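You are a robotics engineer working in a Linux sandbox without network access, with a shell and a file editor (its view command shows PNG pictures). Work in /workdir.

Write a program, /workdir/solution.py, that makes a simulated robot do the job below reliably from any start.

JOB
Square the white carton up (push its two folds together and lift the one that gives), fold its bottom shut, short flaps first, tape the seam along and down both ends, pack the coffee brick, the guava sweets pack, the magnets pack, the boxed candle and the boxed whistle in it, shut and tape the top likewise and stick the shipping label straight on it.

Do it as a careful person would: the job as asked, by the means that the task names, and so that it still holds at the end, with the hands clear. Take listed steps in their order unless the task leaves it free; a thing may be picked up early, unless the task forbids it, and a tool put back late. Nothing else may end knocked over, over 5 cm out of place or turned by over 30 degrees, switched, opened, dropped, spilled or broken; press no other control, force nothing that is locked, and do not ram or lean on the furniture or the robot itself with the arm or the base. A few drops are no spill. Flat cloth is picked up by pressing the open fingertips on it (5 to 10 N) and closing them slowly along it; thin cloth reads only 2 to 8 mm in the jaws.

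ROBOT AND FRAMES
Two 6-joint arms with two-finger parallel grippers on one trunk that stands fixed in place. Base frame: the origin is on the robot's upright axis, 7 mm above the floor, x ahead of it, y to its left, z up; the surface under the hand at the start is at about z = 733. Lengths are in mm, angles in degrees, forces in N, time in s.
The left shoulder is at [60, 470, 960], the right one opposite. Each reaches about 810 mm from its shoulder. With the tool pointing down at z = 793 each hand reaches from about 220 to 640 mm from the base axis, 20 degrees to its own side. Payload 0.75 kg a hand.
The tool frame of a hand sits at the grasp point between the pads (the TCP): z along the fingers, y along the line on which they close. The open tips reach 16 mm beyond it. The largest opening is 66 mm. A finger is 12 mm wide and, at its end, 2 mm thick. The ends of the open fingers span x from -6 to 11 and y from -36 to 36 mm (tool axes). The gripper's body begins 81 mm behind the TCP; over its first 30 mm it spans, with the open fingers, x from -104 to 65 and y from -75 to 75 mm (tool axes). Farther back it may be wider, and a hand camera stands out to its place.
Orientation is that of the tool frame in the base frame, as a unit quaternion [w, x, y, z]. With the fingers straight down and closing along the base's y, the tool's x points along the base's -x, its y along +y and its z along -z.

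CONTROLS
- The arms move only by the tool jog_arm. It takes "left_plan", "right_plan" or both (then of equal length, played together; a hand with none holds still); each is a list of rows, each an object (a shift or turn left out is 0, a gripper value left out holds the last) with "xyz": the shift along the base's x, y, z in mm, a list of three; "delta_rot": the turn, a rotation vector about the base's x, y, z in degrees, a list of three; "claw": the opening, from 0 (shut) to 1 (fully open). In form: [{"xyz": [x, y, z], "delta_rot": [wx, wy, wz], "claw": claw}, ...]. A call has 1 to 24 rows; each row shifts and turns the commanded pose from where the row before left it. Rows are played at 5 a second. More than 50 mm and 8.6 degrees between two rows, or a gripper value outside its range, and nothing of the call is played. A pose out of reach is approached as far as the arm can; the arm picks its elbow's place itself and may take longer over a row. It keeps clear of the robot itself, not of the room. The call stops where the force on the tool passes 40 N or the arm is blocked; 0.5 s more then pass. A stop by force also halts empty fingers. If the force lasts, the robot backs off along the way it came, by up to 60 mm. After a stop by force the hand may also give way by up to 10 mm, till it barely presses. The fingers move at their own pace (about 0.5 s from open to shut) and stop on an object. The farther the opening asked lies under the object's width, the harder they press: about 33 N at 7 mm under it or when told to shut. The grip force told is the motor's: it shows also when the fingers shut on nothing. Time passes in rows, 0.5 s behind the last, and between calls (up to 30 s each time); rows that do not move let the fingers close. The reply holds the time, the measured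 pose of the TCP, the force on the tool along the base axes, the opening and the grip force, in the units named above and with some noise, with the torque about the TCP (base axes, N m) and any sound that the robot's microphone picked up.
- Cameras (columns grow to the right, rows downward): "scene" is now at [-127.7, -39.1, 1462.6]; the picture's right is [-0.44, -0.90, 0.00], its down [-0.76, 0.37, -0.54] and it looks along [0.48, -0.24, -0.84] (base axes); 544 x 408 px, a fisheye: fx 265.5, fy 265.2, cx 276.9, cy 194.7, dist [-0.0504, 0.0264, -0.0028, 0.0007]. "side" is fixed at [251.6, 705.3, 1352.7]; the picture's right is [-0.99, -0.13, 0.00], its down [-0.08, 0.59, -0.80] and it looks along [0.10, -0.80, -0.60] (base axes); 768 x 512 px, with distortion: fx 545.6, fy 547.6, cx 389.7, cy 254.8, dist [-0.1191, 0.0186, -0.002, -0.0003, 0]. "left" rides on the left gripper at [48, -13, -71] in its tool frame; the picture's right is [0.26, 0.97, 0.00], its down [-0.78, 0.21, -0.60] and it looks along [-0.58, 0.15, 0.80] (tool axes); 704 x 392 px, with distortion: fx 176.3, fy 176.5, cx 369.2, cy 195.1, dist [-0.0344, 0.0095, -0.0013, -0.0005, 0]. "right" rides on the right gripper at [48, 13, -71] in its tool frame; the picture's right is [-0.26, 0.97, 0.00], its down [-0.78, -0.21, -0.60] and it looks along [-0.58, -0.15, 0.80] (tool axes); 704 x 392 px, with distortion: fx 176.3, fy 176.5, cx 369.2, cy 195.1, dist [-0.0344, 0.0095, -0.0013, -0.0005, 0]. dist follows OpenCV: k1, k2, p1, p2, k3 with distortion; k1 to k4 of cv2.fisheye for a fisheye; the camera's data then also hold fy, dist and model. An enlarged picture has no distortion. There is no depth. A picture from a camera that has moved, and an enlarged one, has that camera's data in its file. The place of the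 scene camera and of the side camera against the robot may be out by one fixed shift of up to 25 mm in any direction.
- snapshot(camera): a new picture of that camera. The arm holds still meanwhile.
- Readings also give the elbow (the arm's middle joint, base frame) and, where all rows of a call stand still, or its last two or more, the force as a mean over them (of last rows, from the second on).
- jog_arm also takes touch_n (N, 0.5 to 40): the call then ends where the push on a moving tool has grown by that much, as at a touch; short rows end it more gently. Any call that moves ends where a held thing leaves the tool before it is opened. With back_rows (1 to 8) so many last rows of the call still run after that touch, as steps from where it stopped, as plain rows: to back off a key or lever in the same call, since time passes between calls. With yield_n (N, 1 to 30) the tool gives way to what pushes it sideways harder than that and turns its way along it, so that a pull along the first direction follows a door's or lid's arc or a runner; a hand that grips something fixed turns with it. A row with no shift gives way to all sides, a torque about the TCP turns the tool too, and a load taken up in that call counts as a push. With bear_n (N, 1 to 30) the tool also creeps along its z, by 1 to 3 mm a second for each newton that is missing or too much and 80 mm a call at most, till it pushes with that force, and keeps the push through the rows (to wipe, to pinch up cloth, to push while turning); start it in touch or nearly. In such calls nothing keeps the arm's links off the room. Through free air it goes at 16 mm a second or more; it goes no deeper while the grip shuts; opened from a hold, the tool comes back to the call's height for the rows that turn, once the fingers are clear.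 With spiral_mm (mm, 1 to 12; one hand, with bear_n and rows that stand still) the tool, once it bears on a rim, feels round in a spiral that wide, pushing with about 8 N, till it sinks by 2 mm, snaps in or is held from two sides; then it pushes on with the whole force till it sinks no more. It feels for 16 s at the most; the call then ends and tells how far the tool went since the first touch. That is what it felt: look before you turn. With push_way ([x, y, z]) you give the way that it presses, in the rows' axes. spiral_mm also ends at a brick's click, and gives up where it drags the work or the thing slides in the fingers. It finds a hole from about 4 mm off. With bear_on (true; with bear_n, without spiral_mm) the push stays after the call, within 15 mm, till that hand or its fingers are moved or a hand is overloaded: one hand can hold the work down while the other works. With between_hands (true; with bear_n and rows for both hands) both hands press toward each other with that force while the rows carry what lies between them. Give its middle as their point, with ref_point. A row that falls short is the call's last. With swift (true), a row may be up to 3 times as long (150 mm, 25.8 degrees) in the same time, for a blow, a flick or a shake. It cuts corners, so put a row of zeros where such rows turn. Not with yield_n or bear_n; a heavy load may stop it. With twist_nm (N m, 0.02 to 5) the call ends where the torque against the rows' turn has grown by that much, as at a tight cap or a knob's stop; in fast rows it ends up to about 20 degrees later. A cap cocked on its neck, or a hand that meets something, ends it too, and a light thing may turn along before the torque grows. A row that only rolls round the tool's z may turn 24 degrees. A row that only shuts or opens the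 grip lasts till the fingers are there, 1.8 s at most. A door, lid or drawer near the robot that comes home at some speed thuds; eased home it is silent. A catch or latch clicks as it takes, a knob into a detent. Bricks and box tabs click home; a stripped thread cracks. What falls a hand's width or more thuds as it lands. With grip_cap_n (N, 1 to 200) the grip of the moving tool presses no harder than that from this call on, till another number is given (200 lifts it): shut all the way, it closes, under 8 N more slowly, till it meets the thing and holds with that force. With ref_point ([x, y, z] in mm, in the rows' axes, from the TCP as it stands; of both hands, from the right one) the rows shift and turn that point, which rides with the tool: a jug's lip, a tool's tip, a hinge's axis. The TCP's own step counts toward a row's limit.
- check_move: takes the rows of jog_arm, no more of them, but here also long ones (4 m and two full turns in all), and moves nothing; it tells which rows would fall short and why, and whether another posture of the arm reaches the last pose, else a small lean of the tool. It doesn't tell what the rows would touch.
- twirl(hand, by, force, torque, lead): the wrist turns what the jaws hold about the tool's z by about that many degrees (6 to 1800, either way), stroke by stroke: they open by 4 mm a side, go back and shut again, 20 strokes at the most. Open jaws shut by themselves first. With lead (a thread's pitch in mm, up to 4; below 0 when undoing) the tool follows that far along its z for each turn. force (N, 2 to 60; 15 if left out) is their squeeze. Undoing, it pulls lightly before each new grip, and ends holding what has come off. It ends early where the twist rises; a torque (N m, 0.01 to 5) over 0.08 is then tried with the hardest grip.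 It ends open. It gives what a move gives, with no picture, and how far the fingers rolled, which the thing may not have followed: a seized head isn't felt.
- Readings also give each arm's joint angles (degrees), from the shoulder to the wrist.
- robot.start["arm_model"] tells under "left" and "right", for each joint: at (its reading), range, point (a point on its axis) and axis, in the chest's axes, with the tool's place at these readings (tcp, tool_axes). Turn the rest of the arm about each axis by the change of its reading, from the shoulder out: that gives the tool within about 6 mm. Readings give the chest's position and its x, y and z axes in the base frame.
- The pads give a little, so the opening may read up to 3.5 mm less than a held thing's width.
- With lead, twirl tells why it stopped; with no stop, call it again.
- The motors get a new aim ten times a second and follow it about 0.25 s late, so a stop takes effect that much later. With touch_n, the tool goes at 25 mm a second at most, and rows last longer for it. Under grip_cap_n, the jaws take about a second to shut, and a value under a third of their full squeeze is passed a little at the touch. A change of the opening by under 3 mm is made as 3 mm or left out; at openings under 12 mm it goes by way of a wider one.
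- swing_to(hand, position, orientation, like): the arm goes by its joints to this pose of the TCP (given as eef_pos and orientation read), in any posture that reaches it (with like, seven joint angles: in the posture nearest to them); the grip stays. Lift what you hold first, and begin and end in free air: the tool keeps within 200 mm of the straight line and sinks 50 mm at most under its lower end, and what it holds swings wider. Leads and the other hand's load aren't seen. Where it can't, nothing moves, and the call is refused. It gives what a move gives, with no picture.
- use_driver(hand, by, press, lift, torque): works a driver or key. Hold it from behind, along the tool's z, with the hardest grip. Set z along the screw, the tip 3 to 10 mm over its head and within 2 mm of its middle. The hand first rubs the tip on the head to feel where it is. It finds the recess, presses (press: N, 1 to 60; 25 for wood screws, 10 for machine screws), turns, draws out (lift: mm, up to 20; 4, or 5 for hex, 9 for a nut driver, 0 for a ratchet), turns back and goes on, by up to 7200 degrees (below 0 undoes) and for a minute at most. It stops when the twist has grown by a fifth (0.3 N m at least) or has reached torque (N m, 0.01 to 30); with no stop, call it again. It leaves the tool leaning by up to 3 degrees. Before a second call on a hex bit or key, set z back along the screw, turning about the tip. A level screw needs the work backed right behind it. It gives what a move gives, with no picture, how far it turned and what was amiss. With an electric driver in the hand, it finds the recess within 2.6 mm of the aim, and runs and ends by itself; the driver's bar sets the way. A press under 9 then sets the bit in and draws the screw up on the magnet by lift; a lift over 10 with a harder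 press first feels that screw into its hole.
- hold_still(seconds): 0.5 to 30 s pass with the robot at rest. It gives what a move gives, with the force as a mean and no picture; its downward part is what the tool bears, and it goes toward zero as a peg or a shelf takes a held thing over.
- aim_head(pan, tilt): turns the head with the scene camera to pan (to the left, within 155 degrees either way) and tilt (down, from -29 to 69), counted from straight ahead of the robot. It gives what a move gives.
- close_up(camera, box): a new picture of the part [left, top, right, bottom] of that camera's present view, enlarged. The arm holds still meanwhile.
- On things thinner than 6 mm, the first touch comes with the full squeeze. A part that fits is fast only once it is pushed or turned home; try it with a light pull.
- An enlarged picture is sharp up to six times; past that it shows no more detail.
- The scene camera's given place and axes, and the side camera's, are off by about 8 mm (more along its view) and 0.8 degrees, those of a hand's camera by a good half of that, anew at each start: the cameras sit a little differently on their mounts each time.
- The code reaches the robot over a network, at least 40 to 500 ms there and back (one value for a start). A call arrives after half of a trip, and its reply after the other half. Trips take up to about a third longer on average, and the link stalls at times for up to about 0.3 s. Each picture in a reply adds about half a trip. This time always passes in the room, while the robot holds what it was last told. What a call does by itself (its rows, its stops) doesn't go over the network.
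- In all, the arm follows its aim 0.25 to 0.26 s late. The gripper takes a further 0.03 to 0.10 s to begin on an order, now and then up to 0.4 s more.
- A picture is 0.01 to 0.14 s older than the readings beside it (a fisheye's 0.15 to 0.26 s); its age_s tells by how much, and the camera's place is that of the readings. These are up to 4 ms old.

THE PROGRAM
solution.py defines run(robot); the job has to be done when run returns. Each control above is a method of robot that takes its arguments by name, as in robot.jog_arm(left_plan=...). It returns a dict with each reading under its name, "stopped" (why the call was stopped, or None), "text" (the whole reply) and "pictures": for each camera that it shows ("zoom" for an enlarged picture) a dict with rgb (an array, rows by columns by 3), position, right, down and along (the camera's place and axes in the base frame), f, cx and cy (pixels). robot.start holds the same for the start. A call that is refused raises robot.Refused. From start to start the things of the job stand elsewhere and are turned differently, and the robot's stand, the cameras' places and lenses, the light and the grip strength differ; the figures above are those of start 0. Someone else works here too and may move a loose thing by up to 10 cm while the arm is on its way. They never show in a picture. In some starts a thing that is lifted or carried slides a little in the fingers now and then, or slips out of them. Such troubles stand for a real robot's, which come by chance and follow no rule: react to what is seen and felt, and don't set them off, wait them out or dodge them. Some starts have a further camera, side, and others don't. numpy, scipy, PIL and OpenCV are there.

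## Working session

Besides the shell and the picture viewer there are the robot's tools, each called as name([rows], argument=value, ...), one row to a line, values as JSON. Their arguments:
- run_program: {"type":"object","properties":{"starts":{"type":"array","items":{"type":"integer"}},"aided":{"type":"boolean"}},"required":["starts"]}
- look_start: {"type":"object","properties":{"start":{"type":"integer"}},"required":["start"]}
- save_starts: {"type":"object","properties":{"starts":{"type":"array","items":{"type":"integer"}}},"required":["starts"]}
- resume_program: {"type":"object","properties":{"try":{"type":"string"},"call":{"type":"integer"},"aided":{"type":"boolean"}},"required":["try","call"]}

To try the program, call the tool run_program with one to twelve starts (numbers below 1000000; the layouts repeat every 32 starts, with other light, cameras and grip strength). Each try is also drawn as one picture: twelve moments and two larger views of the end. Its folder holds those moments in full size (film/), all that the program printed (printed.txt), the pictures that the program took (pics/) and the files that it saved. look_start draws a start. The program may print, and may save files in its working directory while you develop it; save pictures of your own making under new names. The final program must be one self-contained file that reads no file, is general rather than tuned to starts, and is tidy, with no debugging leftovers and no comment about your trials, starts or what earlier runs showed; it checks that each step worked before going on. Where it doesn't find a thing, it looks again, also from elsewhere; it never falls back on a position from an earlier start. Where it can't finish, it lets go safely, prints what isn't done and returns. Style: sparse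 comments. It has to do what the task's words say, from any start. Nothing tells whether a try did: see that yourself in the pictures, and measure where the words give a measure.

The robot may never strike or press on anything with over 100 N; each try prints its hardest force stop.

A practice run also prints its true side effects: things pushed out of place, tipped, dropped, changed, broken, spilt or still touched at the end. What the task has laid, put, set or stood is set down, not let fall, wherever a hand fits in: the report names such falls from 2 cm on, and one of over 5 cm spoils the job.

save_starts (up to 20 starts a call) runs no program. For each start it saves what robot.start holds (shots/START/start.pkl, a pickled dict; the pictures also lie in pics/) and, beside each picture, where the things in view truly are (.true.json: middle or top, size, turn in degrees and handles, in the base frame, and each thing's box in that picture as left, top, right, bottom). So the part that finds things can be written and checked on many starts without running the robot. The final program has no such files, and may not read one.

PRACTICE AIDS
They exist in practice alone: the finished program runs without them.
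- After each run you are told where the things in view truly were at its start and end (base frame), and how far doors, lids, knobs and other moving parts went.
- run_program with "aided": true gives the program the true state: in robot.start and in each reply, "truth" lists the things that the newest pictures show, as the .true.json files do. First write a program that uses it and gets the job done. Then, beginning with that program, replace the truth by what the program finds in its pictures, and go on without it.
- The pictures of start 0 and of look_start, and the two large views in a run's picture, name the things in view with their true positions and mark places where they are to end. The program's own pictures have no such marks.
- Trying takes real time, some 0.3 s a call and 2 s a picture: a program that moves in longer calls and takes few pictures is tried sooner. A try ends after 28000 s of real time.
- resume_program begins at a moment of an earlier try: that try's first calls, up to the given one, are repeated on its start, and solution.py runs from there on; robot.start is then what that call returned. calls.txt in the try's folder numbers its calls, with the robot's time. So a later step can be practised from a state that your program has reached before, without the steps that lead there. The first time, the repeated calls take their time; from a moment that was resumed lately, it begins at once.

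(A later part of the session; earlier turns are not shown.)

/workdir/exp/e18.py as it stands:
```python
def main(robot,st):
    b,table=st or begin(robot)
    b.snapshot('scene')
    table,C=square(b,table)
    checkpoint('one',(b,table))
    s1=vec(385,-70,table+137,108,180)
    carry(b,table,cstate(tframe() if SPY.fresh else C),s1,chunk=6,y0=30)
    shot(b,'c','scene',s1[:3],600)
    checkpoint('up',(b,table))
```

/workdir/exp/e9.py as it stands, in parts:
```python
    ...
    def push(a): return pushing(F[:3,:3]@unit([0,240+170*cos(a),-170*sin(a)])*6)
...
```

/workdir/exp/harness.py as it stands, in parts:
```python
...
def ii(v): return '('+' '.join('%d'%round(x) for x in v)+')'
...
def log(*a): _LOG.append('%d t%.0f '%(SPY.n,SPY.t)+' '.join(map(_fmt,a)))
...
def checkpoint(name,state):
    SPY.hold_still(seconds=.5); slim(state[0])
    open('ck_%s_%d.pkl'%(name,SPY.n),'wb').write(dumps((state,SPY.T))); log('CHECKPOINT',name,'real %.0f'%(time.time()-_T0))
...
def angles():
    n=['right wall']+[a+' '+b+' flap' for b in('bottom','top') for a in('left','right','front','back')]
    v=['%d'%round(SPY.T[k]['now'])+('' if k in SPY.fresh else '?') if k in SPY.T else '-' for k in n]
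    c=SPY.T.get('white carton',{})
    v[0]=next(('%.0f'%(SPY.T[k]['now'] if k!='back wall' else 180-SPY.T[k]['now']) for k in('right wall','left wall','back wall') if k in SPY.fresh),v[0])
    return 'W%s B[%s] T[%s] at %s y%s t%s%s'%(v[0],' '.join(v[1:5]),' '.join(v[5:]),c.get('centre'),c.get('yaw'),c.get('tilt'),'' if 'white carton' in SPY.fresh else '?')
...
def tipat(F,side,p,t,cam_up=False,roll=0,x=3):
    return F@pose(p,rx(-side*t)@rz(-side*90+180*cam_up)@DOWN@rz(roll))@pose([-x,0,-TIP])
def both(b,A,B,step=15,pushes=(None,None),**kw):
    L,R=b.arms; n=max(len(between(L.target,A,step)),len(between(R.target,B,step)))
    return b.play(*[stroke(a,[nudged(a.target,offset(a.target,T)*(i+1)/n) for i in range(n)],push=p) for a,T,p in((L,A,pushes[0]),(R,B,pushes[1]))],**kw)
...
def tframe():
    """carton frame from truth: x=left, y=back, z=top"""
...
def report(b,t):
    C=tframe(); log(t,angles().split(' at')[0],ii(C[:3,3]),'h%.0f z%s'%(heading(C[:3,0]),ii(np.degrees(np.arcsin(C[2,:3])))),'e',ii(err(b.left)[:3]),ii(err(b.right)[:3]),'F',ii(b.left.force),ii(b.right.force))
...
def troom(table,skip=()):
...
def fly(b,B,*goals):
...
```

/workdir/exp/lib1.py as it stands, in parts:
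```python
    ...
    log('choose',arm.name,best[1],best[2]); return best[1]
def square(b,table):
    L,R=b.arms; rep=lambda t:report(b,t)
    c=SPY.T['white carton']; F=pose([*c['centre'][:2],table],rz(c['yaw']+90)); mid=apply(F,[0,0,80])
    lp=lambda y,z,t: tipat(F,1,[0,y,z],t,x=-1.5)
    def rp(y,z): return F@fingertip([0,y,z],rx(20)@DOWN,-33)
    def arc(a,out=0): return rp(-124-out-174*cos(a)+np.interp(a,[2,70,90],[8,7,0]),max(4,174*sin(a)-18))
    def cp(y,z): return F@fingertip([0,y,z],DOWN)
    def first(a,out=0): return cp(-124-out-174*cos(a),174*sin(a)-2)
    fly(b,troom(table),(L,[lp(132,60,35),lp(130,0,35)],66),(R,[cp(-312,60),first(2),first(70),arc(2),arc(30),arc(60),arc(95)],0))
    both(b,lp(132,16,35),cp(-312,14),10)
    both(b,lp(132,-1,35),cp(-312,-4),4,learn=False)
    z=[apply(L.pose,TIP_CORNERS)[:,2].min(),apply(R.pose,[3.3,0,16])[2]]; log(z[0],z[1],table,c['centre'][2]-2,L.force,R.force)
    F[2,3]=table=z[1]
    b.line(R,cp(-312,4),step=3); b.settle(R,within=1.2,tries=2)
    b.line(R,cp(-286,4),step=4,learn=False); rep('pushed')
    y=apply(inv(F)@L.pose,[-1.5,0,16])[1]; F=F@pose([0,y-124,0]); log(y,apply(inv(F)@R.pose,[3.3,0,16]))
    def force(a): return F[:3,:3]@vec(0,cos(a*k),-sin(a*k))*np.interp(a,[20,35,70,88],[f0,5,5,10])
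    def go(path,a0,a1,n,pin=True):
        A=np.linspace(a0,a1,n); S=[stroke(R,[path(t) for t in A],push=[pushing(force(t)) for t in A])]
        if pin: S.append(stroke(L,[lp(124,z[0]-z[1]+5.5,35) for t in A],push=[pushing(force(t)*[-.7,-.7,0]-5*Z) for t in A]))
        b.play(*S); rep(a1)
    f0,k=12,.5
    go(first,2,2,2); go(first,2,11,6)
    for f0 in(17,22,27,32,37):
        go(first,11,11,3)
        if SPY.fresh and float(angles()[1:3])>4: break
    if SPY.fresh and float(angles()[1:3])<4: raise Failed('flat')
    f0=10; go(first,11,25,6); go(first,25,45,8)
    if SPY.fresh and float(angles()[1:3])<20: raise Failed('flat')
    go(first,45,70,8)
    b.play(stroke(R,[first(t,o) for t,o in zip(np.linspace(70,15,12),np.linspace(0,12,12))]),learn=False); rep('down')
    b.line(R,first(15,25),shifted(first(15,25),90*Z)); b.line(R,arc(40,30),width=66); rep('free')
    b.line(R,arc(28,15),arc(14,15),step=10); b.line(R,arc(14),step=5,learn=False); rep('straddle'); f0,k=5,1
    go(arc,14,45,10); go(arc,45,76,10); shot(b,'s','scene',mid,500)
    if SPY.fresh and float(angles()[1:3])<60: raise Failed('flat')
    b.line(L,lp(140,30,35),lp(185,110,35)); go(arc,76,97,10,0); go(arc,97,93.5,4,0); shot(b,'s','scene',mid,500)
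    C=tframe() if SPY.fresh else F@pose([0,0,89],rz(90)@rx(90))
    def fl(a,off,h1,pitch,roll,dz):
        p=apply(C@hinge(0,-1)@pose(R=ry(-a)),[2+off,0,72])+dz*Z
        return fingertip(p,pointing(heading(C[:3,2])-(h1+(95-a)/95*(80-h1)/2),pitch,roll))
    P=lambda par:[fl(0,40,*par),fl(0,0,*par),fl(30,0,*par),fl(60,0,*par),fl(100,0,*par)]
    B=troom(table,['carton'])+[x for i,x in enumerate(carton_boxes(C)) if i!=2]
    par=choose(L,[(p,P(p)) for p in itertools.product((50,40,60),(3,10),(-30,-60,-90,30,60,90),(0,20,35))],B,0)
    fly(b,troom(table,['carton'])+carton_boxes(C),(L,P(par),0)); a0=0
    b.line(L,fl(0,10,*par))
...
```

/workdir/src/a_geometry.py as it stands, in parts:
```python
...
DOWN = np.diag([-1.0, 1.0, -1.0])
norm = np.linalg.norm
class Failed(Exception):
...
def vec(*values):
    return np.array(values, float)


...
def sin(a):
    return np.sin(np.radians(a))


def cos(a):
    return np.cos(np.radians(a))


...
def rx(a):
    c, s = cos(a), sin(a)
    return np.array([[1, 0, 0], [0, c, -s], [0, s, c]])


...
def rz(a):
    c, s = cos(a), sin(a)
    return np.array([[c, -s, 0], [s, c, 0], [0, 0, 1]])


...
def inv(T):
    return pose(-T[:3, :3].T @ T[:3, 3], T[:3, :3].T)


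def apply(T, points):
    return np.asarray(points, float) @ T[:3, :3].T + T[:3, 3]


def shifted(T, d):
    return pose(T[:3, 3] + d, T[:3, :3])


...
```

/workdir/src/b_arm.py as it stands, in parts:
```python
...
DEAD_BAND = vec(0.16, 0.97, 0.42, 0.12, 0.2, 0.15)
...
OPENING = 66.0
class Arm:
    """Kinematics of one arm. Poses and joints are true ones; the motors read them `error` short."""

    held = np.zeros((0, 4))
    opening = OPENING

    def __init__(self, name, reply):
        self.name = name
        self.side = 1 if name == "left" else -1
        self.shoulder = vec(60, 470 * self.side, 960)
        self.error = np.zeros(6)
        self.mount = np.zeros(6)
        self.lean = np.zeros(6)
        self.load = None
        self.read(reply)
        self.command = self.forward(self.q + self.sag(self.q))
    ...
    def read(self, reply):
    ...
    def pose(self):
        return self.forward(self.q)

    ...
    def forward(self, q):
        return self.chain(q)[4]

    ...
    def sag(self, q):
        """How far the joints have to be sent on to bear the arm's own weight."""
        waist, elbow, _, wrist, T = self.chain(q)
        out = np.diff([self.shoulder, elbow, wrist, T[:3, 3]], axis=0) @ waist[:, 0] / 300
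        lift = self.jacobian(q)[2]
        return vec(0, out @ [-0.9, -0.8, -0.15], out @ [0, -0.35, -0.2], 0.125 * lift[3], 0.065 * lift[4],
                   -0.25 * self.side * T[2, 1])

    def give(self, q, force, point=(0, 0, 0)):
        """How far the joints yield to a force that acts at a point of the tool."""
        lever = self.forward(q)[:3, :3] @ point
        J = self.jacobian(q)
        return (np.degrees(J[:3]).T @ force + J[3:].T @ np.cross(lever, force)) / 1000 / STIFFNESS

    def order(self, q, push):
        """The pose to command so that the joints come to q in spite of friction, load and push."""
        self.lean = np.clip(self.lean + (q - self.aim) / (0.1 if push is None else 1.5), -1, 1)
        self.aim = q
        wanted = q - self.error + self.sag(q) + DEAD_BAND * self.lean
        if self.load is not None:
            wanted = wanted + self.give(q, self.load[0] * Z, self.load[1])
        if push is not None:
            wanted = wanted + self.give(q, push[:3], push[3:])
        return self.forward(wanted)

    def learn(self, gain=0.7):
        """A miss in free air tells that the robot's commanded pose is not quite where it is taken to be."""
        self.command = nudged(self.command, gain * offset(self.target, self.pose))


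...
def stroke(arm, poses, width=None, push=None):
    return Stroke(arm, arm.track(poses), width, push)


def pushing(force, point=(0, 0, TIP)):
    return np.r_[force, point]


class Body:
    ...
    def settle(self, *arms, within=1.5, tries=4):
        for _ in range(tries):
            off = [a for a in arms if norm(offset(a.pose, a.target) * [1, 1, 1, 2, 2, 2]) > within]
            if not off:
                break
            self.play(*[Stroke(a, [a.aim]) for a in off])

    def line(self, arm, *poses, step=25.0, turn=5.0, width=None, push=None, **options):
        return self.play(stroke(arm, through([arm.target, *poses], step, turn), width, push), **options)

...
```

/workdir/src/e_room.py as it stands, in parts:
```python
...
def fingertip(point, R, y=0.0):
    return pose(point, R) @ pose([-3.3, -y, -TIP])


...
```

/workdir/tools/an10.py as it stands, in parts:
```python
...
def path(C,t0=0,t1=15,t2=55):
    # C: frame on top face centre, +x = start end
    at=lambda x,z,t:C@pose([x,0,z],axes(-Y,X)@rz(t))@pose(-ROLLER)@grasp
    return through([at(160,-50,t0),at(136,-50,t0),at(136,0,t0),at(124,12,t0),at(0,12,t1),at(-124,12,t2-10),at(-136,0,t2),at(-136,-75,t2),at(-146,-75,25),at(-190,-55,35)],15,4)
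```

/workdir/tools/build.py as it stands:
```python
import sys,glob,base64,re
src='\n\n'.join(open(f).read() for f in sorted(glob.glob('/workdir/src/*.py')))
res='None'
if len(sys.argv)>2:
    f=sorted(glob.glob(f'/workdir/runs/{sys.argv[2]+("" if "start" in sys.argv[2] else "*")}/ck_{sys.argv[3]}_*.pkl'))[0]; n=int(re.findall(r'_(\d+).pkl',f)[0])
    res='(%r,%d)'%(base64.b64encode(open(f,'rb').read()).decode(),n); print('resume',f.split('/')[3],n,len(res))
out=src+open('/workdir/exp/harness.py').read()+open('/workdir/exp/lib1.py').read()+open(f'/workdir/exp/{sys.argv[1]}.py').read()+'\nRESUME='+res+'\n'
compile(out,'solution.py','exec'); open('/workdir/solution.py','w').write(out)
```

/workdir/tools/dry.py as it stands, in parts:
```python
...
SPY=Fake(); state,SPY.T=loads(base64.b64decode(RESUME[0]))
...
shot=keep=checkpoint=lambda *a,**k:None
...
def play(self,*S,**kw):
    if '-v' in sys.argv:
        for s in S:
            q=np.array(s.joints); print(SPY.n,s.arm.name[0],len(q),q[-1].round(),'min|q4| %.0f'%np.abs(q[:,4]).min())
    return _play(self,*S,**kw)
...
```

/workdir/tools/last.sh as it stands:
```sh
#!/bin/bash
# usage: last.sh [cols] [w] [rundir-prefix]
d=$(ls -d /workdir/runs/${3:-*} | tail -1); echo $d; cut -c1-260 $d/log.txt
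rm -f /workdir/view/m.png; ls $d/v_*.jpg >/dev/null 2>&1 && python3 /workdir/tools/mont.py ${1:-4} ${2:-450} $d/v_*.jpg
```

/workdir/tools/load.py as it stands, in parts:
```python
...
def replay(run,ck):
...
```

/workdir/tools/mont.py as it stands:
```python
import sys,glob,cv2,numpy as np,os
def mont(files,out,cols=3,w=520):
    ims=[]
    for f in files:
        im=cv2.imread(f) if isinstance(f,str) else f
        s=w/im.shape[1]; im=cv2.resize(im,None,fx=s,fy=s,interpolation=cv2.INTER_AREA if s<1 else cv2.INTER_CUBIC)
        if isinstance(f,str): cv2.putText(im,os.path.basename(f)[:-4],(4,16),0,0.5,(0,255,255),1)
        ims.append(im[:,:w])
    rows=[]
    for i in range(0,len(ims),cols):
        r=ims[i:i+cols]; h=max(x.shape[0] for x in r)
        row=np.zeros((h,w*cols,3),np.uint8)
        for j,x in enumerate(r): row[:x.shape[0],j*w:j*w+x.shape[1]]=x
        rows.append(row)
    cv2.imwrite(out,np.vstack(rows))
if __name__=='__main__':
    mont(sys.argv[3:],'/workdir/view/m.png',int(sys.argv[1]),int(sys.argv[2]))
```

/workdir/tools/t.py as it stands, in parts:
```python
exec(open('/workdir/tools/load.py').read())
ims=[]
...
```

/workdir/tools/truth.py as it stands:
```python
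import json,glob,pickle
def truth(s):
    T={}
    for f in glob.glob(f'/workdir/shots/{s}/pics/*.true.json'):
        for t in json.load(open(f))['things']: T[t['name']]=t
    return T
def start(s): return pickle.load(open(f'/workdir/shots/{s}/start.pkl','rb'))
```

```bash
cd /workdir
python3 - <<'EOF'
s=open('exp/lib1.py').read()
i=s.index('def square(b,table)'); j=s.index("    C=tframe() if SPY.fresh else F@pose([0,0,89]")
new='''def square(b,table):
    L,R=b.arms
    c=SPY.T['white carton']; F=pose([*c['centre'][:2],table],rz(c['yaw']+90)); mid=apply(F,[0,0,80])
    lp=lambda y,z,t=26: tipat(F,1,[0,y,z],t,x=-1.5)
    def rp(y,z): return F@fingertip([0,y,z],rx(22)@DOWN,-33)
    tips=lambda: (apply(inv(F)@L.pose,[-1.5,0,16]),apply(inv(F)@R.pose,[3.3,-33,16]))
    def rep(t): l,r=tips(); log(t,angles().split(' T')[0],ii(l),ii(r),'d %.0f'%norm(l-r),ii(L.force@F[:3,:3]),ii(R.force@F[:3,:3]))
    def first(a): return rp(-120-174*cos(a),3.5+174*sin(a))
    def arc(a,out=0): return rp(-124-out-174*cos(a)+np.interp(a,[2,70,90],[30,7,0]),max(4,174*sin(a)-18))
    fly(b,troom(table),(L,[lp(132,60),lp(130,0)],0),(R,[rp(-312,60),first(2),first(70),arc(30),arc(60),arc(95)],66))
    both(b,lp(132,16),rp(-303,14),10)
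    both(b,lp(132,-1),rp(-303,-4),4,learn=False)
    l,r=tips(); F[2,3]+=r[2]-.7; zl=l[2]-r[2]+.7; table=F[2,3]
    b.line(R,rp(-303,10),step=3); b.settle(R,within=1,tries=3); rep('up')
    F=F@pose([0,tips()[1][1]+294,0])
    def force(a,f,k): return F[:3,:3]@vec(0,cos(a*k),-sin(a*k))*f
    def go(path,a0,a1,n,f,k=.415,pin=True):
        A=np.linspace(a0,a1,n); S=[stroke(R,[path(t) for t in A],push=[pushing(force(t,f,k),(3,-33,16)) for t in A])]
        if pin: S.append(stroke(L,[lp(120,zl) for t in A],push=[pushing(force(t,f,k)*[-1,-1,0]-4*Z) for t in A]))
        b.play(*S); rep('a%d f%d'%(a1,f))
    b.line(L,lp(116,zl),step=4,push=pushing(force(0,-5,0)-3*Z)); rep('pushed')
    go(first,2,2,2,10); go(first,2,14,6,13); go(first,14,35,6,10)
    if SPY.fresh and float(angles()[1:3])<20: raise Failed('flat')
    go(first,35,72,8,6)
    b.play(stroke(R,[shifted(first(t),-o*F[:3,1]) for t,o in zip(np.linspace(70,15,10),np.linspace(0,20,10))]),learn=False); rep('down')
    b.line(R,arc(14,45),arc(12,25),step=8); b.line(R,arc(12),step=5,learn=False); rep('straddle')
    go(arc,12,45,10,3,1); go(arc,45,74,10,4,1); shot(b,'s','scene',mid,500)
    if SPY.fresh and float(angles()[1:3])<60: raise Failed('flat')
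    b.line(L,lp(140,30,35),lp(185,110,35)); go(arc,74,97,10,4,1,0); go(arc,97,93.5,4,10,1,0); shot(b,'s','scene',mid,500)
    rep=lambda t:report(b,t)
'''
open('exp/lib1.py','w').write(s[:i]+new+s[j:])
EOF
python3 tools/build.py e18 040_start22 cal && python3 tools/dry.py
```

```text
resume 040_start22 34 27267
dry ok
 42
 calls
 17 t0 choose left (40, 10, -30, 0) 7.89
 26 t0 TIGHT right -9.38 box [  4. 248. 101.] sphere 10 [ 21.9  35.2 137.9 -35.3 -84.4 -86. ]
```

resume_program(try="040_start22", call=34, aided=true)

```text
start 22: the program ran to its end; ended at 101 s after 12 calls; force stops 0; side effects: none; picture: runs/048_start22/film.png
truly, at the start (base frame, mm): white carton middle [428.0, -30.0, 738.0], turned -93.0 degrees; coffee brick middle [273.0, 204.0, 754.0], turned -102.0 degrees; white carton inside top [383.0, -27.0, 824.0], turned -93.0 degrees; guava sweets pack middle [392.0, 288.0, 751.0], turned 140.0 degrees; magnets pack middle [436.0, 171.0, 748.0], turned 114.0 degrees; boxed candle middle [539.0, 291.0, 755.0], turned -97.0 degrees; boxed whistle middle [613.0, 75.0, 753.0], turned -148.0 degrees; shipping label middle [666.0, -241.0, 811.0], turned -82.0 degrees; white carton back wall middle [420.0, -199.0, 747.0], turned to 178.0 degrees (shut 90.0, open 0.0); white carton back bottom flap middle [326.0, -195.0, 747.0], turned to 0.0 degrees (shut 90.0, open 0.0); white carton back top flap middle [514.0, -204.0, 747.0], turned to 0.0 degrees (shut 90.0, open 0.0); white carton front bottom flap middle [334.0, -25.0, 738.0], turned to 0.0 degrees (shut 90.0, open 0.0); white carton left wall middle [430.0, 6.0, 744.0], turned to 2.0 degrees (shut 90.0, open 0.0); white carton left bottom flap middle [340.0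, 10.0, 744.0], turned to 0.0 degrees (shut 90.0, open 0.0); white carton front top flap middle [522.0, -34.0, 738.0], turned to 0.0 degrees (shut 90.0, open 0.0); white carton left top flap middle [519.0, 1.0, 744.0], turned to 0.0 degrees (shut 90.0, open 0.0)
truly, at the end (base frame, mm): white carton middle [425.0, -63.0, 738.0], turned -92.0 degrees; coffee brick middle [273.0, 204.0, 754.0], turned -102.0 degrees; white carton inside top [381.0, -61.0, 824.0], turned -92.0 degrees; guava sweets pack middle [392.0, 288.0, 751.0], turned 140.0 degrees; magnets pack middle [436.0, 171.0, 748.0], turned 114.0 degrees; boxed candle middle [539.0, 291.0, 755.0], turned -97.0 degrees; boxed whistle middle [613.0, 75.0, 753.0], turned -148.0 degrees; shipping label middle [666.0, -241.0, 811.0], turned -82.0 degrees; white carton left wall middle [427.0, -27.0, 744.0], turned to 2.0 degrees (shut 90.0, open 0.0); white carton back wall middle [419.0, -232.0, 747.0], turned to 178.0 degrees (shut 90.0, open 0.0); white carton left bottom flap middle [337.0, -24.0, 744.0], turned to 0.0 degrees (shut 90.0, open 0.0); white carton left top flap middle [516.0, -31.0, 744.0], turned to 0.0 degrees (shut 90.0, open 0.0); white carton back bottom flap middle [325.0, -229.0, 747.0], turned to 0.0 degrees (shut 90.0, open 0.0); white carton front bottom flap middle [331.0, -59.0, 738.0], turned to -0.0 degrees (shut 90.0, open 0.0); white carton back top flap middle [512.0, -236.0, 747.0], turned to 0.0 degrees (shut 90.0, open 0.0); white carton front top flap middle [519.0, -66.0, 738.0], turned to -0.0 degrees (shut 90.0, open 0.0)
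truly, parts that move: white carton back wall turns from 90 (shut) to 0 (open) degrees: 178 at the start, 178 to 178 on the way, 178 at the end; white carton back bottom flap turns from 90 (shut) to 0 (open) degrees: 0 at the start, 0 to 0 on the way, 0 at the end; white carton back top flap turns from 90 (shut) to 0 (open) degrees: 0 at the start, 0 to 0 on the way, 0 at the end; white carton front bottom flap turns from 90 (shut) to 0 (open) degrees: 0 at the start, 0 to 0 on the way, -0 at the end; white carton left wall turns from 90 (shut) to 0 (open) degrees: 2 at the start, 2 to 2 on the way, 2 at the end; white carton left bottom flap turns from 90 (shut) to 0 (open) degrees: 0 at the start, 0 to 0 on the way, 0 at the end; white carton front top flap turns from 90 (shut) to 0 (open) degrees: 0 at the start, 0 to 0 on the way, -0 at the end; white carton left top flap turns from 90 (shut) to 0 (open) degrees: 0 at the start, 0 to 0 on the way, 0 at the end
<run_path>.Failed: flat
```

```bash
cd /workdir && tools/last.sh 4 450
```

```text
/workdir/runs/048_start22
42 t92 up W2 B[0 0 0? 0] (1 131 3) (1 -303 11) d 434 (-8 6 8) (5 1 -1)
43 t95 pushed W2 B[0 0 0? 0] (-1 113 3) (1 -295 11) d 408 (-5 7 3) (4 0 -2)
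44 t96 a2 f10 W2 B[0 0 0? 0] (-1 113 3) (0 -295 11) d 408 (5 6 7) (0 -9 0)
45 t99 a14 f13 W2 B[0 0 0? 0] (-10 103 3) (-8 -278 43) d 382 (1 0 0) (-2 0 -4)
46 t101 a35 f10 W2 B[0 0 0 0] (-9 104 3) (-6 -253 102) d 371 (0 0 1) (-2 -1 -4)
46 t101 
 line 964, in main|table,C=square(b,table)|
 line 938, in square|if SPY.fresh and float(angles()[1:3])<20: raise Failed('flat')|<run_path>.Failed: flat
46 t101 END real 22
```

```bash
cd /workdir && sed -i 's/b.line(R,rp(-303,10),step=3)/b.line(R,rp(-303,8.5),step=3)/; s/go(first,2,2,2,10); go(first,2,14,6,13); go(first,14,35,6,10)/go(first,1.6,1.6,2,17); go(first,1.6,14,6,17); go(first,14,35,6,10)/' exp/lib1.py && python3 tools/build.py e18 040_start22 cal && python3 tools/dry.py
```

```text
resume 040_start22 34 27267
dry ok
 42
 calls
 17 t0 choose left (40, 10, -30, 0) 7.89
 26 t0 TIGHT right -9.38 box [  4. 248. 101.] sphere 10 [ 21.9  35.2 137.9 -35.3 -84.4 -86. ]
```

resume_program(try="040_start22", call=34, aided=true)

```text
start 22: the program ran to its end; ended at 176 s after 44 calls; force stops 5, the hardest at 47 N; side effects: order magnets is still touched; picture: runs/049_start22/film.png
truly, at the start (base frame, mm): white carton middle [428.0, -30.0, 738.0], turned -93.0 degrees; coffee brick middle [273.0, 204.0, 754.0], turned -102.0 degrees; white carton inside top [383.0, -27.0, 824.0], turned -93.0 degrees; guava sweets pack middle [392.0, 288.0, 751.0], turned 140.0 degrees; magnets pack middle [436.0, 171.0, 748.0], turned 114.0 degrees; boxed candle middle [539.0, 291.0, 755.0], turned -97.0 degrees; boxed whistle middle [613.0, 75.0, 753.0], turned -148.0 degrees; shipping label middle [666.0, -241.0, 811.0], turned -82.0 degrees; white carton back wall middle [420.0, -199.0, 747.0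], turned to 178.0 degrees (shut 90.0, open 0.0); white carton back bottom flap middle [326.0, -195.0, 747.0], turned to 0.0 degrees (shut 90.0, open 0.0); white carton back top flap middle [514.0, -204.0, 747.0], turned to 0.0 degrees (shut 90.0, open 0.0); white carton front bottom flap middle [334.0, -25.0, 738.0], turned to 0.0 degrees (shut 90.0, open 0.0); white carton left wall middle [430.0, 6.0, 744.0], turned to 2.0 degrees (shut 90.0, open 0.0); white carton left bottom flap middle [340.0, 10.0, 744.0], turned to 0.0 degrees (shut 90.0, open 0.0); white carton front top flap middle [522.0, -34.0, 738.0], turned to 0.0 degrees (shut 90.0, open 0.0); white carton left top flap middle [519.0, 1.0, 744.0], turned to 0.0 degrees (shut 90.0, open 0.0)
truly, at the end (base frame, mm): white carton middle [444.0, 56.0, 738.0], turned -92.0 degrees; coffee brick middle [272.0, 204.0, 754.0], turned -102.0 degrees; white carton inside top [399.0, 58.0, 824.0], turned -92.0 degrees; guava sweets pack middle [392.0, 316.0, 751.0], turned 160.0 degrees; magnets pack middle [458.0, 211.0, 753.0], turned 88.0 degrees; boxed candle middle [539.0, 291.0, 755.0], turned -97.0 degrees; boxed whistle middle [618.0, 74.0, 753.0], turned -148.0 degrees; shipping label middle [666.0, -241.0, 811.0], turned -82.0 degrees; white carton right wall middle [436.0, -149.0, 742.0], turned to 3.1 degrees (shut 90.0, open 0.0); white carton back wall middle [437.0, -113.0, 751.0], turned to 176.9 degrees (shut 90.0, open 0.0); white carton left wall middle [445.0, 92.0, 746.0], turned to 3.1 degrees (shut 90.0, open 0.0); white carton right bottom flap middle [346.0, -145.0, 742.0], turned to -0.1 degrees (shut 90.0, open 0.0); white carton back bottom flap middle [343.0, -110.0, 751.0],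 turned to 0.0 degrees (shut 90.0, open 0.0); white carton back top flap middle [531.0, -117.0, 751.0], turned to 0.0 degrees (shut 90.0, open 0.0); white carton left top flap middle [535.0, 88.0, 746.0], turned to 0.0 degrees (shut 90.0, open 0.0); white carton left bottom flap middle [355.0, 95.0, 746.0], turned to 0.2 degrees (shut 90.0, open 0.0)
truly, parts that move: white carton back wall turns from 90 (shut) to 0 (open) degrees: 178 at the start, 105.9 to 178 on the way, 176.9 at the end; white carton back bottom flap turns from 90 (shut) to 0 (open) degrees: 0 at the start, 0 to 0 on the way, 0 at the end; white carton back top flap turns from 90 (shut) to 0 (open) degrees: 0 at the start, 0 to 0 on the way, 0 at the end; white carton front bottom flap turns from 90 (shut) to 0 (open) degrees: 0 at the start, -0.6 to 0.1 on the way, 0 at the end; white carton left wall turns from 90 (shut) to 0 (open) degrees: 2 at the start, 2 to 74.1 on the way, 3.1 at the end; white carton left bottom flap turns from 90 (shut) to 0 (open) degrees: 0 at the start, 0 to 1.4 on the way, 0.2 at the end; white carton front top flap turns from 90 (shut) to 0 (open) degrees: 0 at the start, 0 to 0.1 on the way, 0.1 at the end; white carton left top flap turns from 90 (shut) to 0 (open) degrees: 0 at the start, 0 to 0 on the way, 0 at the end
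<run_path>.Failed: lost
```

```bash
cd /workdir && tools/last.sh 4 450
```

```text
/workdir/runs/049_start22
42 t92 up W2 B[0 0 0? 0] (0 130 3) (2 -302 10) d 432 (-8 5 9) (3 0 -1)
43 t95 pushed W2 B[0 0 0? 0] (-2 111 3) (3 -297 10) d 408 (-5 6 2) (3 -1 -3)
44 t96 a1 f17 W2 B[0 0 0? 0] (-2 112 3) (1 -295 9) d 407 (2 15 3) (-2 -17 -2)
45 t99 a14 f17 W13 B[0 0 0? 0] (-1 112 3) (-3 -291 42) d 405 (1 15 3) (-3 -18 -1)
46 t101 a35 f10 W37 B[0 0 0? 0] (-1 113 3) (1 -262 106) d 389 (2 7 6) (-1 -11 1)
47 t104 a72 f6 W74 B[0 0 0? 0] (-1 113 3) (0 -175 169) d 332 (1 2 7) (-5 -8 -1)
48 t107 down W17 B[0 0 0? 0] (-2 112 3) (1 -309 46) d 424 (2 -1 5) (2 0 3)
50 t111 straddle W12 B[0 0 0? 0] (1 116 3) (4 -281 16) d 398 (1 6 12) (-5 -16 5)
51 t114 a45 f3 W46 B[0 0 0? 0] (2 119 2) (-1 -233 104) d 366 (0 4 10) (-1 -3 -3)
52 t117 a74 f4 W70 B[0 0 0? 0] (2 119 3) (2 -169 152) d 324 (3 2 7) (-5 -7 1)
55 t123 a97 f4 W48 B[0 0 0? 0?] (-1 184 107) (-1 -108 148) d 295 (6 -3 -2) (-5 -6 0)
56 t125 a93 f10 W44 B[0 0 0? 0?] (-1 184 107) (-4 -118 137) d 304 (4 -3 -3) (5 4 0)
57 t125 choose left (40, 3, -30, 20) 6.27
62 t142 fold 70 W14 B[1 0 -1 0?] T[0? 0 0? 0] (431 14 816) h87 z(-16 74 0) e (-1 -1 0) (0 -8 -20) F (-3 3 5) (6 1 0)
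63 t144 fold 85 W13 B[1 0 -1 0?] T[0? 0 0? 0] (434 12 816) h87 z(-16 74 0) e (2 2 -2) (1 -10 -21) F (-3 9 3) (7 -1 0)
64 t145 fold 100 W12 B[1 0 0 0] T[0? 0 0? 0?] (451 9 819) h84 z(-17 73 1) e (1 2 -1) (1 -9 -20) F (-3 4 3) (5 1 -1)
66 t148 TEXT ["left hand out of reach, approached as far as the arm can: row 9 (row 9: the arm would meet the robot's body; short by 5.0 mm and 1.0 degrees)"]
66 t148 back W24 B[1 0 0 0] T[0? 0? 0? 0] (432 17 814) h89 z(-12 78 0) e (0 0 0) (-2 -7 -20) F (0 -2 0) (5 3 -1)
68 t151 released W6 B[0 0? 0 0] T[0 0? 0 0?] (433 -8 749) h89 z(1 89 0) e (0 0 0) (-1 0 -1) F (1 -1 1) (-1 0 -3)
69 t153 CHECKPOINT one real 106
69 t153 TIGHT left -19.12 box [1200. 2000.  100.] sphere 32 [ 26.9  52.  123.  -34.  -85.8 -87.2]
69 t153 TIGHT right -19.12 box [1200. 2000.  100.] sphere 37 [ 25.5  51.8 125.8 -33.7 -88.  -88.7]
74 t170 TEXT ['stopped in row 18 (right hand): the force on the tool passed its limit at 46 N (the readings are from after the stop); the commanded pose is now the measured one']
75 t171 TEXT ['stopped in row 3 (right hand): the force on the tool passed its limit at 42 N (the readings are from after the stop); the commanded pose is now the measured one']
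76 t174 TEXT ['stopped in row 6 (right hand): the force on the tool passed its limit at 43 N (the readings are from after the stop); the commanded pose is now the measured one']
76 t174 touch W3 B[0 0 0? 0] T[0 0? 0? 0] (434 -30 744) h88 z(1 89 0) e (0 0 0) (0 0 0) F (-4 2 6) (-2 -1 4)
77 t175 TEXT ['stopped in row 3 (right hand): the force on the tool passed its limit at 47 N (the readings are from after the stop); the commanded pose is now the measured one']
77 t175 squeeze W3 B[0 0 0? 0] T[0 0? 0? 0] (438 -31 745) h87 z(1 89 0) e (0 0 0) (0 0 0) F (2 -2 10) (-6 -3 11)
78 t176 TEXT ['stopped in row 3 (right hand): the force on the tool passed its limit at 46 N (the readings are from after the stop); the commanded pose is now the measured one']
78 t176 0 W3 B [  8. -21. -83.   1.  -0.  -1.] [162.  99.  12.] [-134.   75.   13.] [-3.  4. -1.] [-6. 10. -2.]
78 t176 
 line 967, in main|carry(b,table,cstate(tframe() if SPY.fresh else C),s1,chunk=6,y0=30)|
 line 903, in carry|if SPY.fresh and norm(d)>50: raise Failed('lost')|<run_path>.Failed: lost
78 t176 END real 132
```

```bash
cd /workdir && python3 - <<'EOF'
s=open('exp/lib1.py').read()
s=s.replace("[lp(120,zl) for t in A]","[lp(120,zl,np.interp(t,[45,75],[26,35])) for t in A]")
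s=s.replace("go(arc,45,74,10,4,1); shot(b,'s','scene',mid,500)","go(arc,45,80,10,4,1); go(arc,80,83,2,14,1)")
s=s.replace("go(arc,74,97,10,4,1,0); go(arc,97,93.5,4,10,1,0)","go(arc,83,97,7,14,1,0); go(arc,97,93.5,4,12,1,0)")
s=s.replace("    rep=lambda t:report(b,t)\n    C=","    if SPY.fresh and float(angles()[1:3])<80: raise Failed('flat')\n    rep=lambda t:report(b,t)\n    C=")
s=s.replace("[30,7,0]","[22,7,0]")
open('exp/lib1.py','w').write(s)
s=open('exp/e18.py').read().replace("    checkpoint('one'","    if SPY.fresh and float(angles()[1:3])<75: raise Failed('unlocked')\n    checkpoint('one'")
open('exp/e18.py','w').write(s)
EOF
python3 tools/build.py e18 040_start22 cal && python3 tools/dry.py
```

```text
resume 040_start22 34 27267
dry ok
 43
 calls
 18 t0 choose left (40, 10, -30, 0) 7.89
 27 t0 TIGHT right -9.38 box [  4. 248. 101.] sphere 10 [ 21.9  35.2 137.9 -35.3 -84.4 -86. ]
```

resume_program(try="040_start22", call=34, aided=true)

```text
start 22: the program ran to its end; ended at 126 s after 23 calls; force stops 0; side effects: order carton right is still touched; picture: runs/050_start22/film.png
truly, at the start (base frame, mm): white carton middle [428.0, -30.0, 738.0], turned -93.0 degrees; coffee brick middle [273.0, 204.0, 754.0], turned -102.0 degrees; white carton inside top [383.0, -27.0, 824.0], turned -93.0 degrees; guava sweets pack middle [392.0, 288.0, 751.0], turned 140.0 degrees; magnets pack middle [436.0, 171.0, 748.0], turned 114.0 degrees; boxed candle middle [539.0, 291.0, 755.0], turned -97.0 degrees; boxed whistle middle [613.0, 75.0, 753.0], turned -148.0 degrees; shipping label middle [666.0, -241.0, 811.0], turned -82.0 degrees; white carton back wall middle [420.0, -199.0, 747.0], turned to 178.0 degrees (shut 90.0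, open 0.0); white carton back bottom flap middle [326.0, -195.0, 747.0], turned to 0.0 degrees (shut 90.0, open 0.0); white carton back top flap middle [514.0, -204.0, 747.0], turned to 0.0 degrees (shut 90.0, open 0.0); white carton front bottom flap middle [334.0, -25.0, 738.0], turned to 0.0 degrees (shut 90.0, open 0.0); white carton left wall middle [430.0, 6.0, 744.0], turned to 2.0 degrees (shut 90.0, open 0.0); white carton left bottom flap middle [340.0, 10.0, 744.0], turned to 0.0 degrees (shut 90.0, open 0.0); white carton front top flap middle [522.0, -34.0, 738.0], turned to 0.0 degrees (shut 90.0, open 0.0); white carton left top flap middle [519.0, 1.0, 744.0], turned to 0.0 degrees (shut 90.0, open 0.0)
truly, at the end (base frame, mm): white carton middle [438.0, 54.0, 744.0], turned -95.0 degrees; coffee brick middle [273.0, 204.0, 754.0], turned -102.0 degrees; white carton inside top [394.0, 63.0, 831.0], turned -95.0 degrees; guava sweets pack middle [390.0, 295.0, 751.0], turned 142.0 degrees; magnets pack middle [446.0, 218.0, 748.0], turned 109.0 degrees; boxed candle middle [539.0, 291.0, 755.0], turned -97.0 degrees; boxed whistle middle [615.0, 77.0, 753.0], turned -152.0 degrees; shipping label middle [666.0, -241.0, 811.0], turned -82.0 degrees; white carton left wall middle [444.0, 122.0, 807.0], turned to 48.0 degrees (shut 90.0, open 0.0); white carton right wall middle [423.0, -120.0, 818.0], turned to 48.0 degrees (shut 90.0, open 0.0); white carton back wall middle [429.0, -51.0, 881.0], turned to 132.0 degrees (shut 90.0, open 0.0); white carton left bottom flap middle [355.0, 130.0, 807.0], turned to 0.0 degrees (shut 90.0, open 0.0); white carton left top flap middle [534.0, 114.0, 807.0], turned to 0.0 degrees (shut 90.0, open 0.0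); white carton right bottom flap middle [334.0, -112.0, 818.0], turned to -0.0 degrees (shut 90.0, open 0.0); white carton right top flap middle [513.0, -127.0, 818.0], turned to -0.0 degrees (shut 90.0, open 0.0); white carton back bottom flap middle [336.0, -43.0, 881.0], turned to 0.0 degrees (shut 90.0, open 0.0)
truly, parts that move: white carton back wall turns from 90 (shut) to 0 (open) degrees: 178 at the start, 104 to 178 on the way, 132 at the end; white carton back bottom flap turns from 90 (shut) to 0 (open) degrees: 0 at the start, 0 to 0 on the way, 0 at the end; white carton back top flap turns from 90 (shut) to 0 (open) degrees: 0 at the start, 0 to 0 on the way, 0 at the end; white carton front bottom flap turns from 90 (shut) to 0 (open) degrees: 0 at the start, 0 to 0 on the way, 0 at the end; white carton left wall turns from 90 (shut) to 0 (open) degrees: 2 at the start, 2 to 76 on the way, 48 at the end; white carton left bottom flap turns from 90 (shut) to 0 (open) degrees: 0 at the start, 0 to 0 on the way, 0 at the end; white carton front top flap turns from 90 (shut) to 0 (open) degrees: 0 at the start, 0 to 0 on the way, 0 at the end; white carton left top flap turns from 90 (shut) to 0 (open) degrees: 0 at the start, 0 to 0 on the way, 0 at the end
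<run_path>.Failed: flat
```

```bash
cd /workdir && tools/last.sh 4 450
```

```text
/workdir/runs/050_start22
42 t92 up W2 B[0 0 0? 0] (0 129 3) (0 -303 9) d 432 (-8 5 9) (3 1 -3)
43 t95 pushed W2 B[0 0 0? 0] (-1 112 3) (1 -296 9) d 408 (-6 7 4) (4 -1 -3)
44 t96 a1 f17 W2 B[0 0 0? 0] (-2 112 3) (2 -295 10) d 407 (0 15 5) (3 -16 -1)
45 t98 a14 f17 W14 B[0 0 0? 0] (-1 113 3) (-3 -290 42) d 405 (1 15 3) (-2 -18 -3)
46 t101 a35 f10 W37 B[0 0 0? 0] (-1 113 3) (-1 -262 104) d 389 (1 8 6) (0 -10 0)
47 t103 a72 f6 W75 B[0 0 0? 0] (-1 114 5) (-2 -172 170) d 330 (6 -3 6) (-5 -5 -1)
48 t106 down W16 B[0 0 0? 0] (-1 114 4) (0 -310 44) d 426 (4 -2 8) (2 1 1)
50 t111 straddle W11 B[0 0 0? 0] (-1 114 4) (2 -283 16) d 398 (4 -1 9) (-5 -11 5)
51 t114 a45 f3 W45 B[0 0 0? 0] (0 120 3) (-1 -235 102) d 368 (-6 6 4) (0 -3 -4)
52 t117 a80 f4 W75 B[0 0 0? 0] (0 121 5) (6 -157 156) d 316 (-2 2 8) (-5 -12 8)
53 t118 a83 f14 W76 B[0 0 0? 0] (1 121 5) (6 -154 155) d 314 (0 4 10) (-5 -18 14)
55 t123 a97 f14 W51 B[0 0 0? 0] (-1 184 106) (-3 -113 135) d 299 (6 -4 -3) (-6 -6 -2)
56 t125 a93 f12 W48 B[0 0 0? 0] (-1 184 106) (-5 -120 130) d 306 (5 -4 -4) (6 6 -2)
57 t125 
 line 965, in main|table,C=square(b,table)|
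 line 945, in square|if SPY.fresh and float(angles()[1:3])<80: raise Failed('flat')|<run_path>.Failed: flat
57 t125 END real 61
```

```bash
cd /workdir && ls runs/050_start22/ runs/050_start22/film runs/050_start22/pics | head -80; python3 - <<'EOF'
import sys; sys.path.insert(0,'tools')
exec(open('tools/load.py').read())
for n,k,b,kw in replay('050','040_start22/ck_cal*'):
    if n in(47,52,53,54):
        T=SPY.T; print(n,angles(),T['left wall']['centre'],T['right wall']['centre'],T['back wall']['centre'])
        for a in b.arms: print('  ',a.name,a.pose[:3,3],a.q,a.force)
EOF
```

```text
runs/050_start22/:
calls.txt
film
film.png
log.txt
pics
printed.txt
solution.py
trace.pkl
v_0057_s.jpg

runs/050_start22/film:
00_76s.png
01_77s.png
02_83s.png
03_83s.png
04_89s.png
05_95s.png
06_101s.png
07_106s.png
08_114s.png
09_114s.png
10_121s.png
11_126s.png

runs/050_start22/pics:
045_scene.json
045_scene.png
074_zoom.json
074_zoom.png
47 W75 B[0 0 0? 0] T[0 0? 0? 0] at [432.0, -52.0, 741.0] y-94.0 t1 [438.0, 46.0, 827.0] [420.0, -197.0, 823.0] [427.0, -98.0, 908.0]
   left [432.93  85.53 753.9 ] [ 35.65  44.73  90.57  53.28  36.42 -99.38] [ 6.3 -3.7  5.5]
   right [ 421.25 -186.17  934.13] [30.15 15.05 97.66 22.62 56.36 22.1 ] [-5.3 -5.  -1.2]
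52 W75 B[0 0 0? 0] T[0 0? 0? 0] at [434.0, -46.0, 745.0] y-94.0 t2 [443.0, 56.0, 826.0] [426.0, -187.0, 832.0] [435.0, -86.0, 913.0]
   left [434.81  92.42 753.89] [  34.61   44.53   91.29   54.47   37.01 -101.18] [-1.9  1.8  7.6]
   right [ 429.68 -171.15  920.06] [31.66 18.57 95.08 21.72 54.77 24.6 ] [ -5.3 -11.4   7.5]
53 W76 B[0 0 0? 0] T[0 0? 0? 0] at [434.0, -46.0, 743.0] y-94.0 t2 [443.0, 57.0, 826.0] [427.0, -186.0, 830.0] [436.0, -83.0, 913.0]
   left [435.01  92.63 753.8 ] [  34.58   44.55   91.28   54.48   37.02 -101.18] [0.4 3.8 9.7]
   right [ 430.5  -168.57  919.12] [31.9  19.27 94.09 21.43 55.47 25.1 ] [ -6.3 -17.8  14.5]
54 W51 B[0 0 0? 0] T[0 0? 0? 0] at [434.0, 19.0, 746.0] y-94.0 t4 [440.0, 92.0, 810.0] [421.0, -150.0, 826.0] [427.0, -78.0, 889.0]
   left [436.97 155.62 855.47] [ 27.53  27.61  99.09  45.47  47.23 -95.68] [ 4.7 -3.7 -2.6]
   right [ 420.81 -159.16  904.4 ] [33.56 21.05 94.05 21.23 55.45 25.6 ] [-1.7 -1.7  0.9]
```

```bash
cd /workdir && python3 tools/mont.py 2 760 runs/050_start22/film/{09,10}*.png; python3 -c "
from PIL import Image; print(Image.open('runs/050_start22/film/10_121s.png').size)"
```

```text
(640, 400)
```

View /workdir/view/m.png

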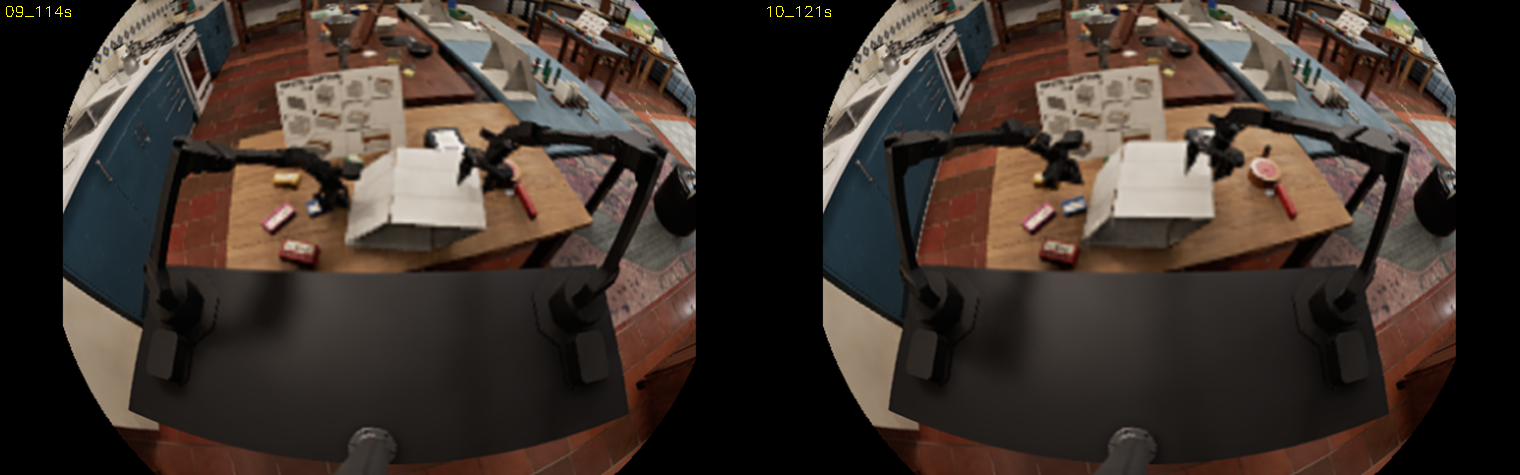

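```bash
cd /workdir && python3 - <<'EOF'
s=open('src/b_arm.py').read()
i=s.index('        self.lean = np.clip(self.lean + (q - self.aim)'); j=s.index('    def learn')
s=s[:i]+'''        strain = np.zeros(6)
        if self.load is not None:
            strain += self.give(q, self.load[0] * Z, self.load[1])
        if push is not None:
            strain += self.give(q, push[:3], push[3:])
        self.lean = np.clip(self.lean + (q + strain - self.aim - self.strain) / (0.1 if push is None else 0.2), -1, 1)
        self.aim, self.strain = q, strain
        return self.forward(q - self.error + self.sag(q) + strain + DEAD_BAND * self.lean)

'''+s[j:]
s=s.replace("    opening = OPENING\n\n","    opening = OPENING\n    strain = 0\n\n")
open('src/b_arm.py','w').write(s)
s=open('exp/lib1.py').read()
s=s.replace("go(arc,45,80,10,4,1); go(arc,80,83,2,14,1)","go(arc,45,68,7,4,1); go(arc,68,84,6,10,1)").replace("go(arc,83,97,7,14,1,0); go(arc,97,93.5,4,12,1,0)","go(arc,84,97,7,10,1,0); go(arc,97,92,4,10,1,0)")
open('exp/lib1.py','w').write(s)
EOF
python3 tools/build.py e18 040_start22 cal && python3 tools/dry.py
```

```text
resume 040_start22 34 27267
dry ok
 43
 calls
 18 t0 choose left (40, 10, -30, 0) 7.89
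 27 t0 TIGHT right -9.38 box [  4. 248. 101.] sphere 10 [ 21.9  35.2 137.9 -35.3 -84.4 -86. ]
```

resume_program(try="040_start22", call=34, aided=true)

```text
start 22: the program ran to its end; ended at 184 s after 46 calls; force stops 0; side effects: none; picture: runs/051_start22/film.png
truly, at the start (base frame, mm): white carton middle [428.0, -30.0, 738.0], turned -93.0 degrees; coffee brick middle [273.0, 204.0, 754.0], turned -102.0 degrees; white carton inside top [383.0, -27.0, 824.0], turned -93.0 degrees; guava sweets pack middle [392.0, 288.0, 751.0], turned 140.0 degrees; magnets pack middle [436.0, 171.0, 748.0], turned 114.0 degrees; boxed candle middle [539.0, 291.0, 755.0], turned -97.0 degrees; boxed whistle middle [613.0, 75.0, 753.0], turned -148.0 degrees; shipping label middle [666.0, -241.0, 811.0], turned -82.0 degrees; white carton back wall middle [420.0, -199.0, 747.0], turned to 178.0 degrees (shut 90.0, open 0.0); white carton back bottom flap middle [326.0, -195.0, 747.0], turned to 0.0 degrees (shut 90.0, open 0.0); white carton back top flap middle [514.0, -204.0, 747.0], turned to 0.0 degrees (shut 90.0, open 0.0); white carton front bottom flap middle [334.0, -25.0, 738.0], turned to 0.0 degrees (shut 90.0, open 0.0); white carton left wall middle [430.0, 6.0, 744.0], turned to 2.0 degrees (shut 90.0, open 0.0); white carton left bottom flap middle [340.0, 10.0, 744.0], turned to 0.0 degrees (shut 90.0, open 0.0); white carton front top flap middle [522.0, -34.0, 738.0], turned to 0.0 degrees (shut 90.0, open 0.0); white carton left top flap middle [519.0, 1.0, 744.0], turned to 0.0 degrees (shut 90.0, open 0.0)
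truly, at the end (base frame, mm): white carton middle [342.0, -31.0, 739.0], turned -94.0 degrees; coffee brick middle [273.0, 204.0, 754.0], turned -102.0 degrees; white carton inside top [299.0, -28.0, 826.0], turned -94.0 degrees; guava sweets pack middle [392.0, 288.0, 751.0], turned 140.0 degrees; magnets pack middle [436.0, 171.0, 748.0], turned 114.0 degrees; boxed candle middle [539.0, 291.0, 755.0], turned -97.0 degrees; boxed whistle middle [623.0, 80.0, 753.0], turned -139.0 degrees; shipping label middle [666.0, -241.0, 811.0], turned -82.0 degrees; white carton back top flap middle [438.0, -54.0, 910.0], turned to 0.3 degrees (shut 90.0, open 0.0); white carton back wall middle [344.0, -47.0, 911.0], turned to 95.4 degrees (shut 90.0, open 0.0); white carton left top flap middle [441.0, 76.0, 824.0], turned to 0.1 degrees (shut 90.0, open 0.0); white carton right top flap middle [425.0, -167.0, 823.0], turned to -0.0 degrees (shut 90.0, open 0.0); white carton left wall middle [352.0, 82.0, 825.0], turned to 84.6 degrees (shut 90.0, open 0.0); white carton right wall middle [335.0, -161.0, 825.0], turned to 84.6 degrees (shut 90.0, open 0.0); white carton back bottom flap middle [251.0, -41.0, 912.0], turned to 0.9 degrees (shut 90.0, open 0.0); white carton left bottom flap middle [272.0, 58.0, 824.0], turned to 44.3 degrees (shut 90.0, open 0.0)
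truly, parts that move: white carton back wall turns from 90 (shut) to 0 (open) degrees: 178 at the start, 83.7 to 178 on the way, 95.4 at the end; white carton back bottom flap turns from 90 (shut) to 0 (open) degrees: 0 at the start, 0 to 0.9 on the way, 0.9 at the end; white carton back top flap turns from 90 (shut) to 0 (open) degrees: 0 at the start, 0 to 0.3 on the way, 0.3 at the end; white carton front bottom flap turns from 90 (shut) to 0 (open) degrees: 0 at the start, -1.8 to 0.1 on the way, -1.8 at the end; white carton left wall turns from 90 (shut) to 0 (open) degrees: 2 at the start, 2 to 96.3 on the way, 84.6 at the end; white carton left bottom flap turns from 90 (shut) to 0 (open) degrees: 0 at the start, 0 to 83.3 on the way, 44.3 at the end; white carton front top flap turns from 90 (shut) to 0 (open) degrees: 0 at the start, 0 to 0 on the way, 0 at the end; white carton left top flap turns from 90 (shut) to 0 (open) degrees: 0 at the start, 0 to 0.1 on the way, 0.1 at the end
<run_path>.Failed: lost
```

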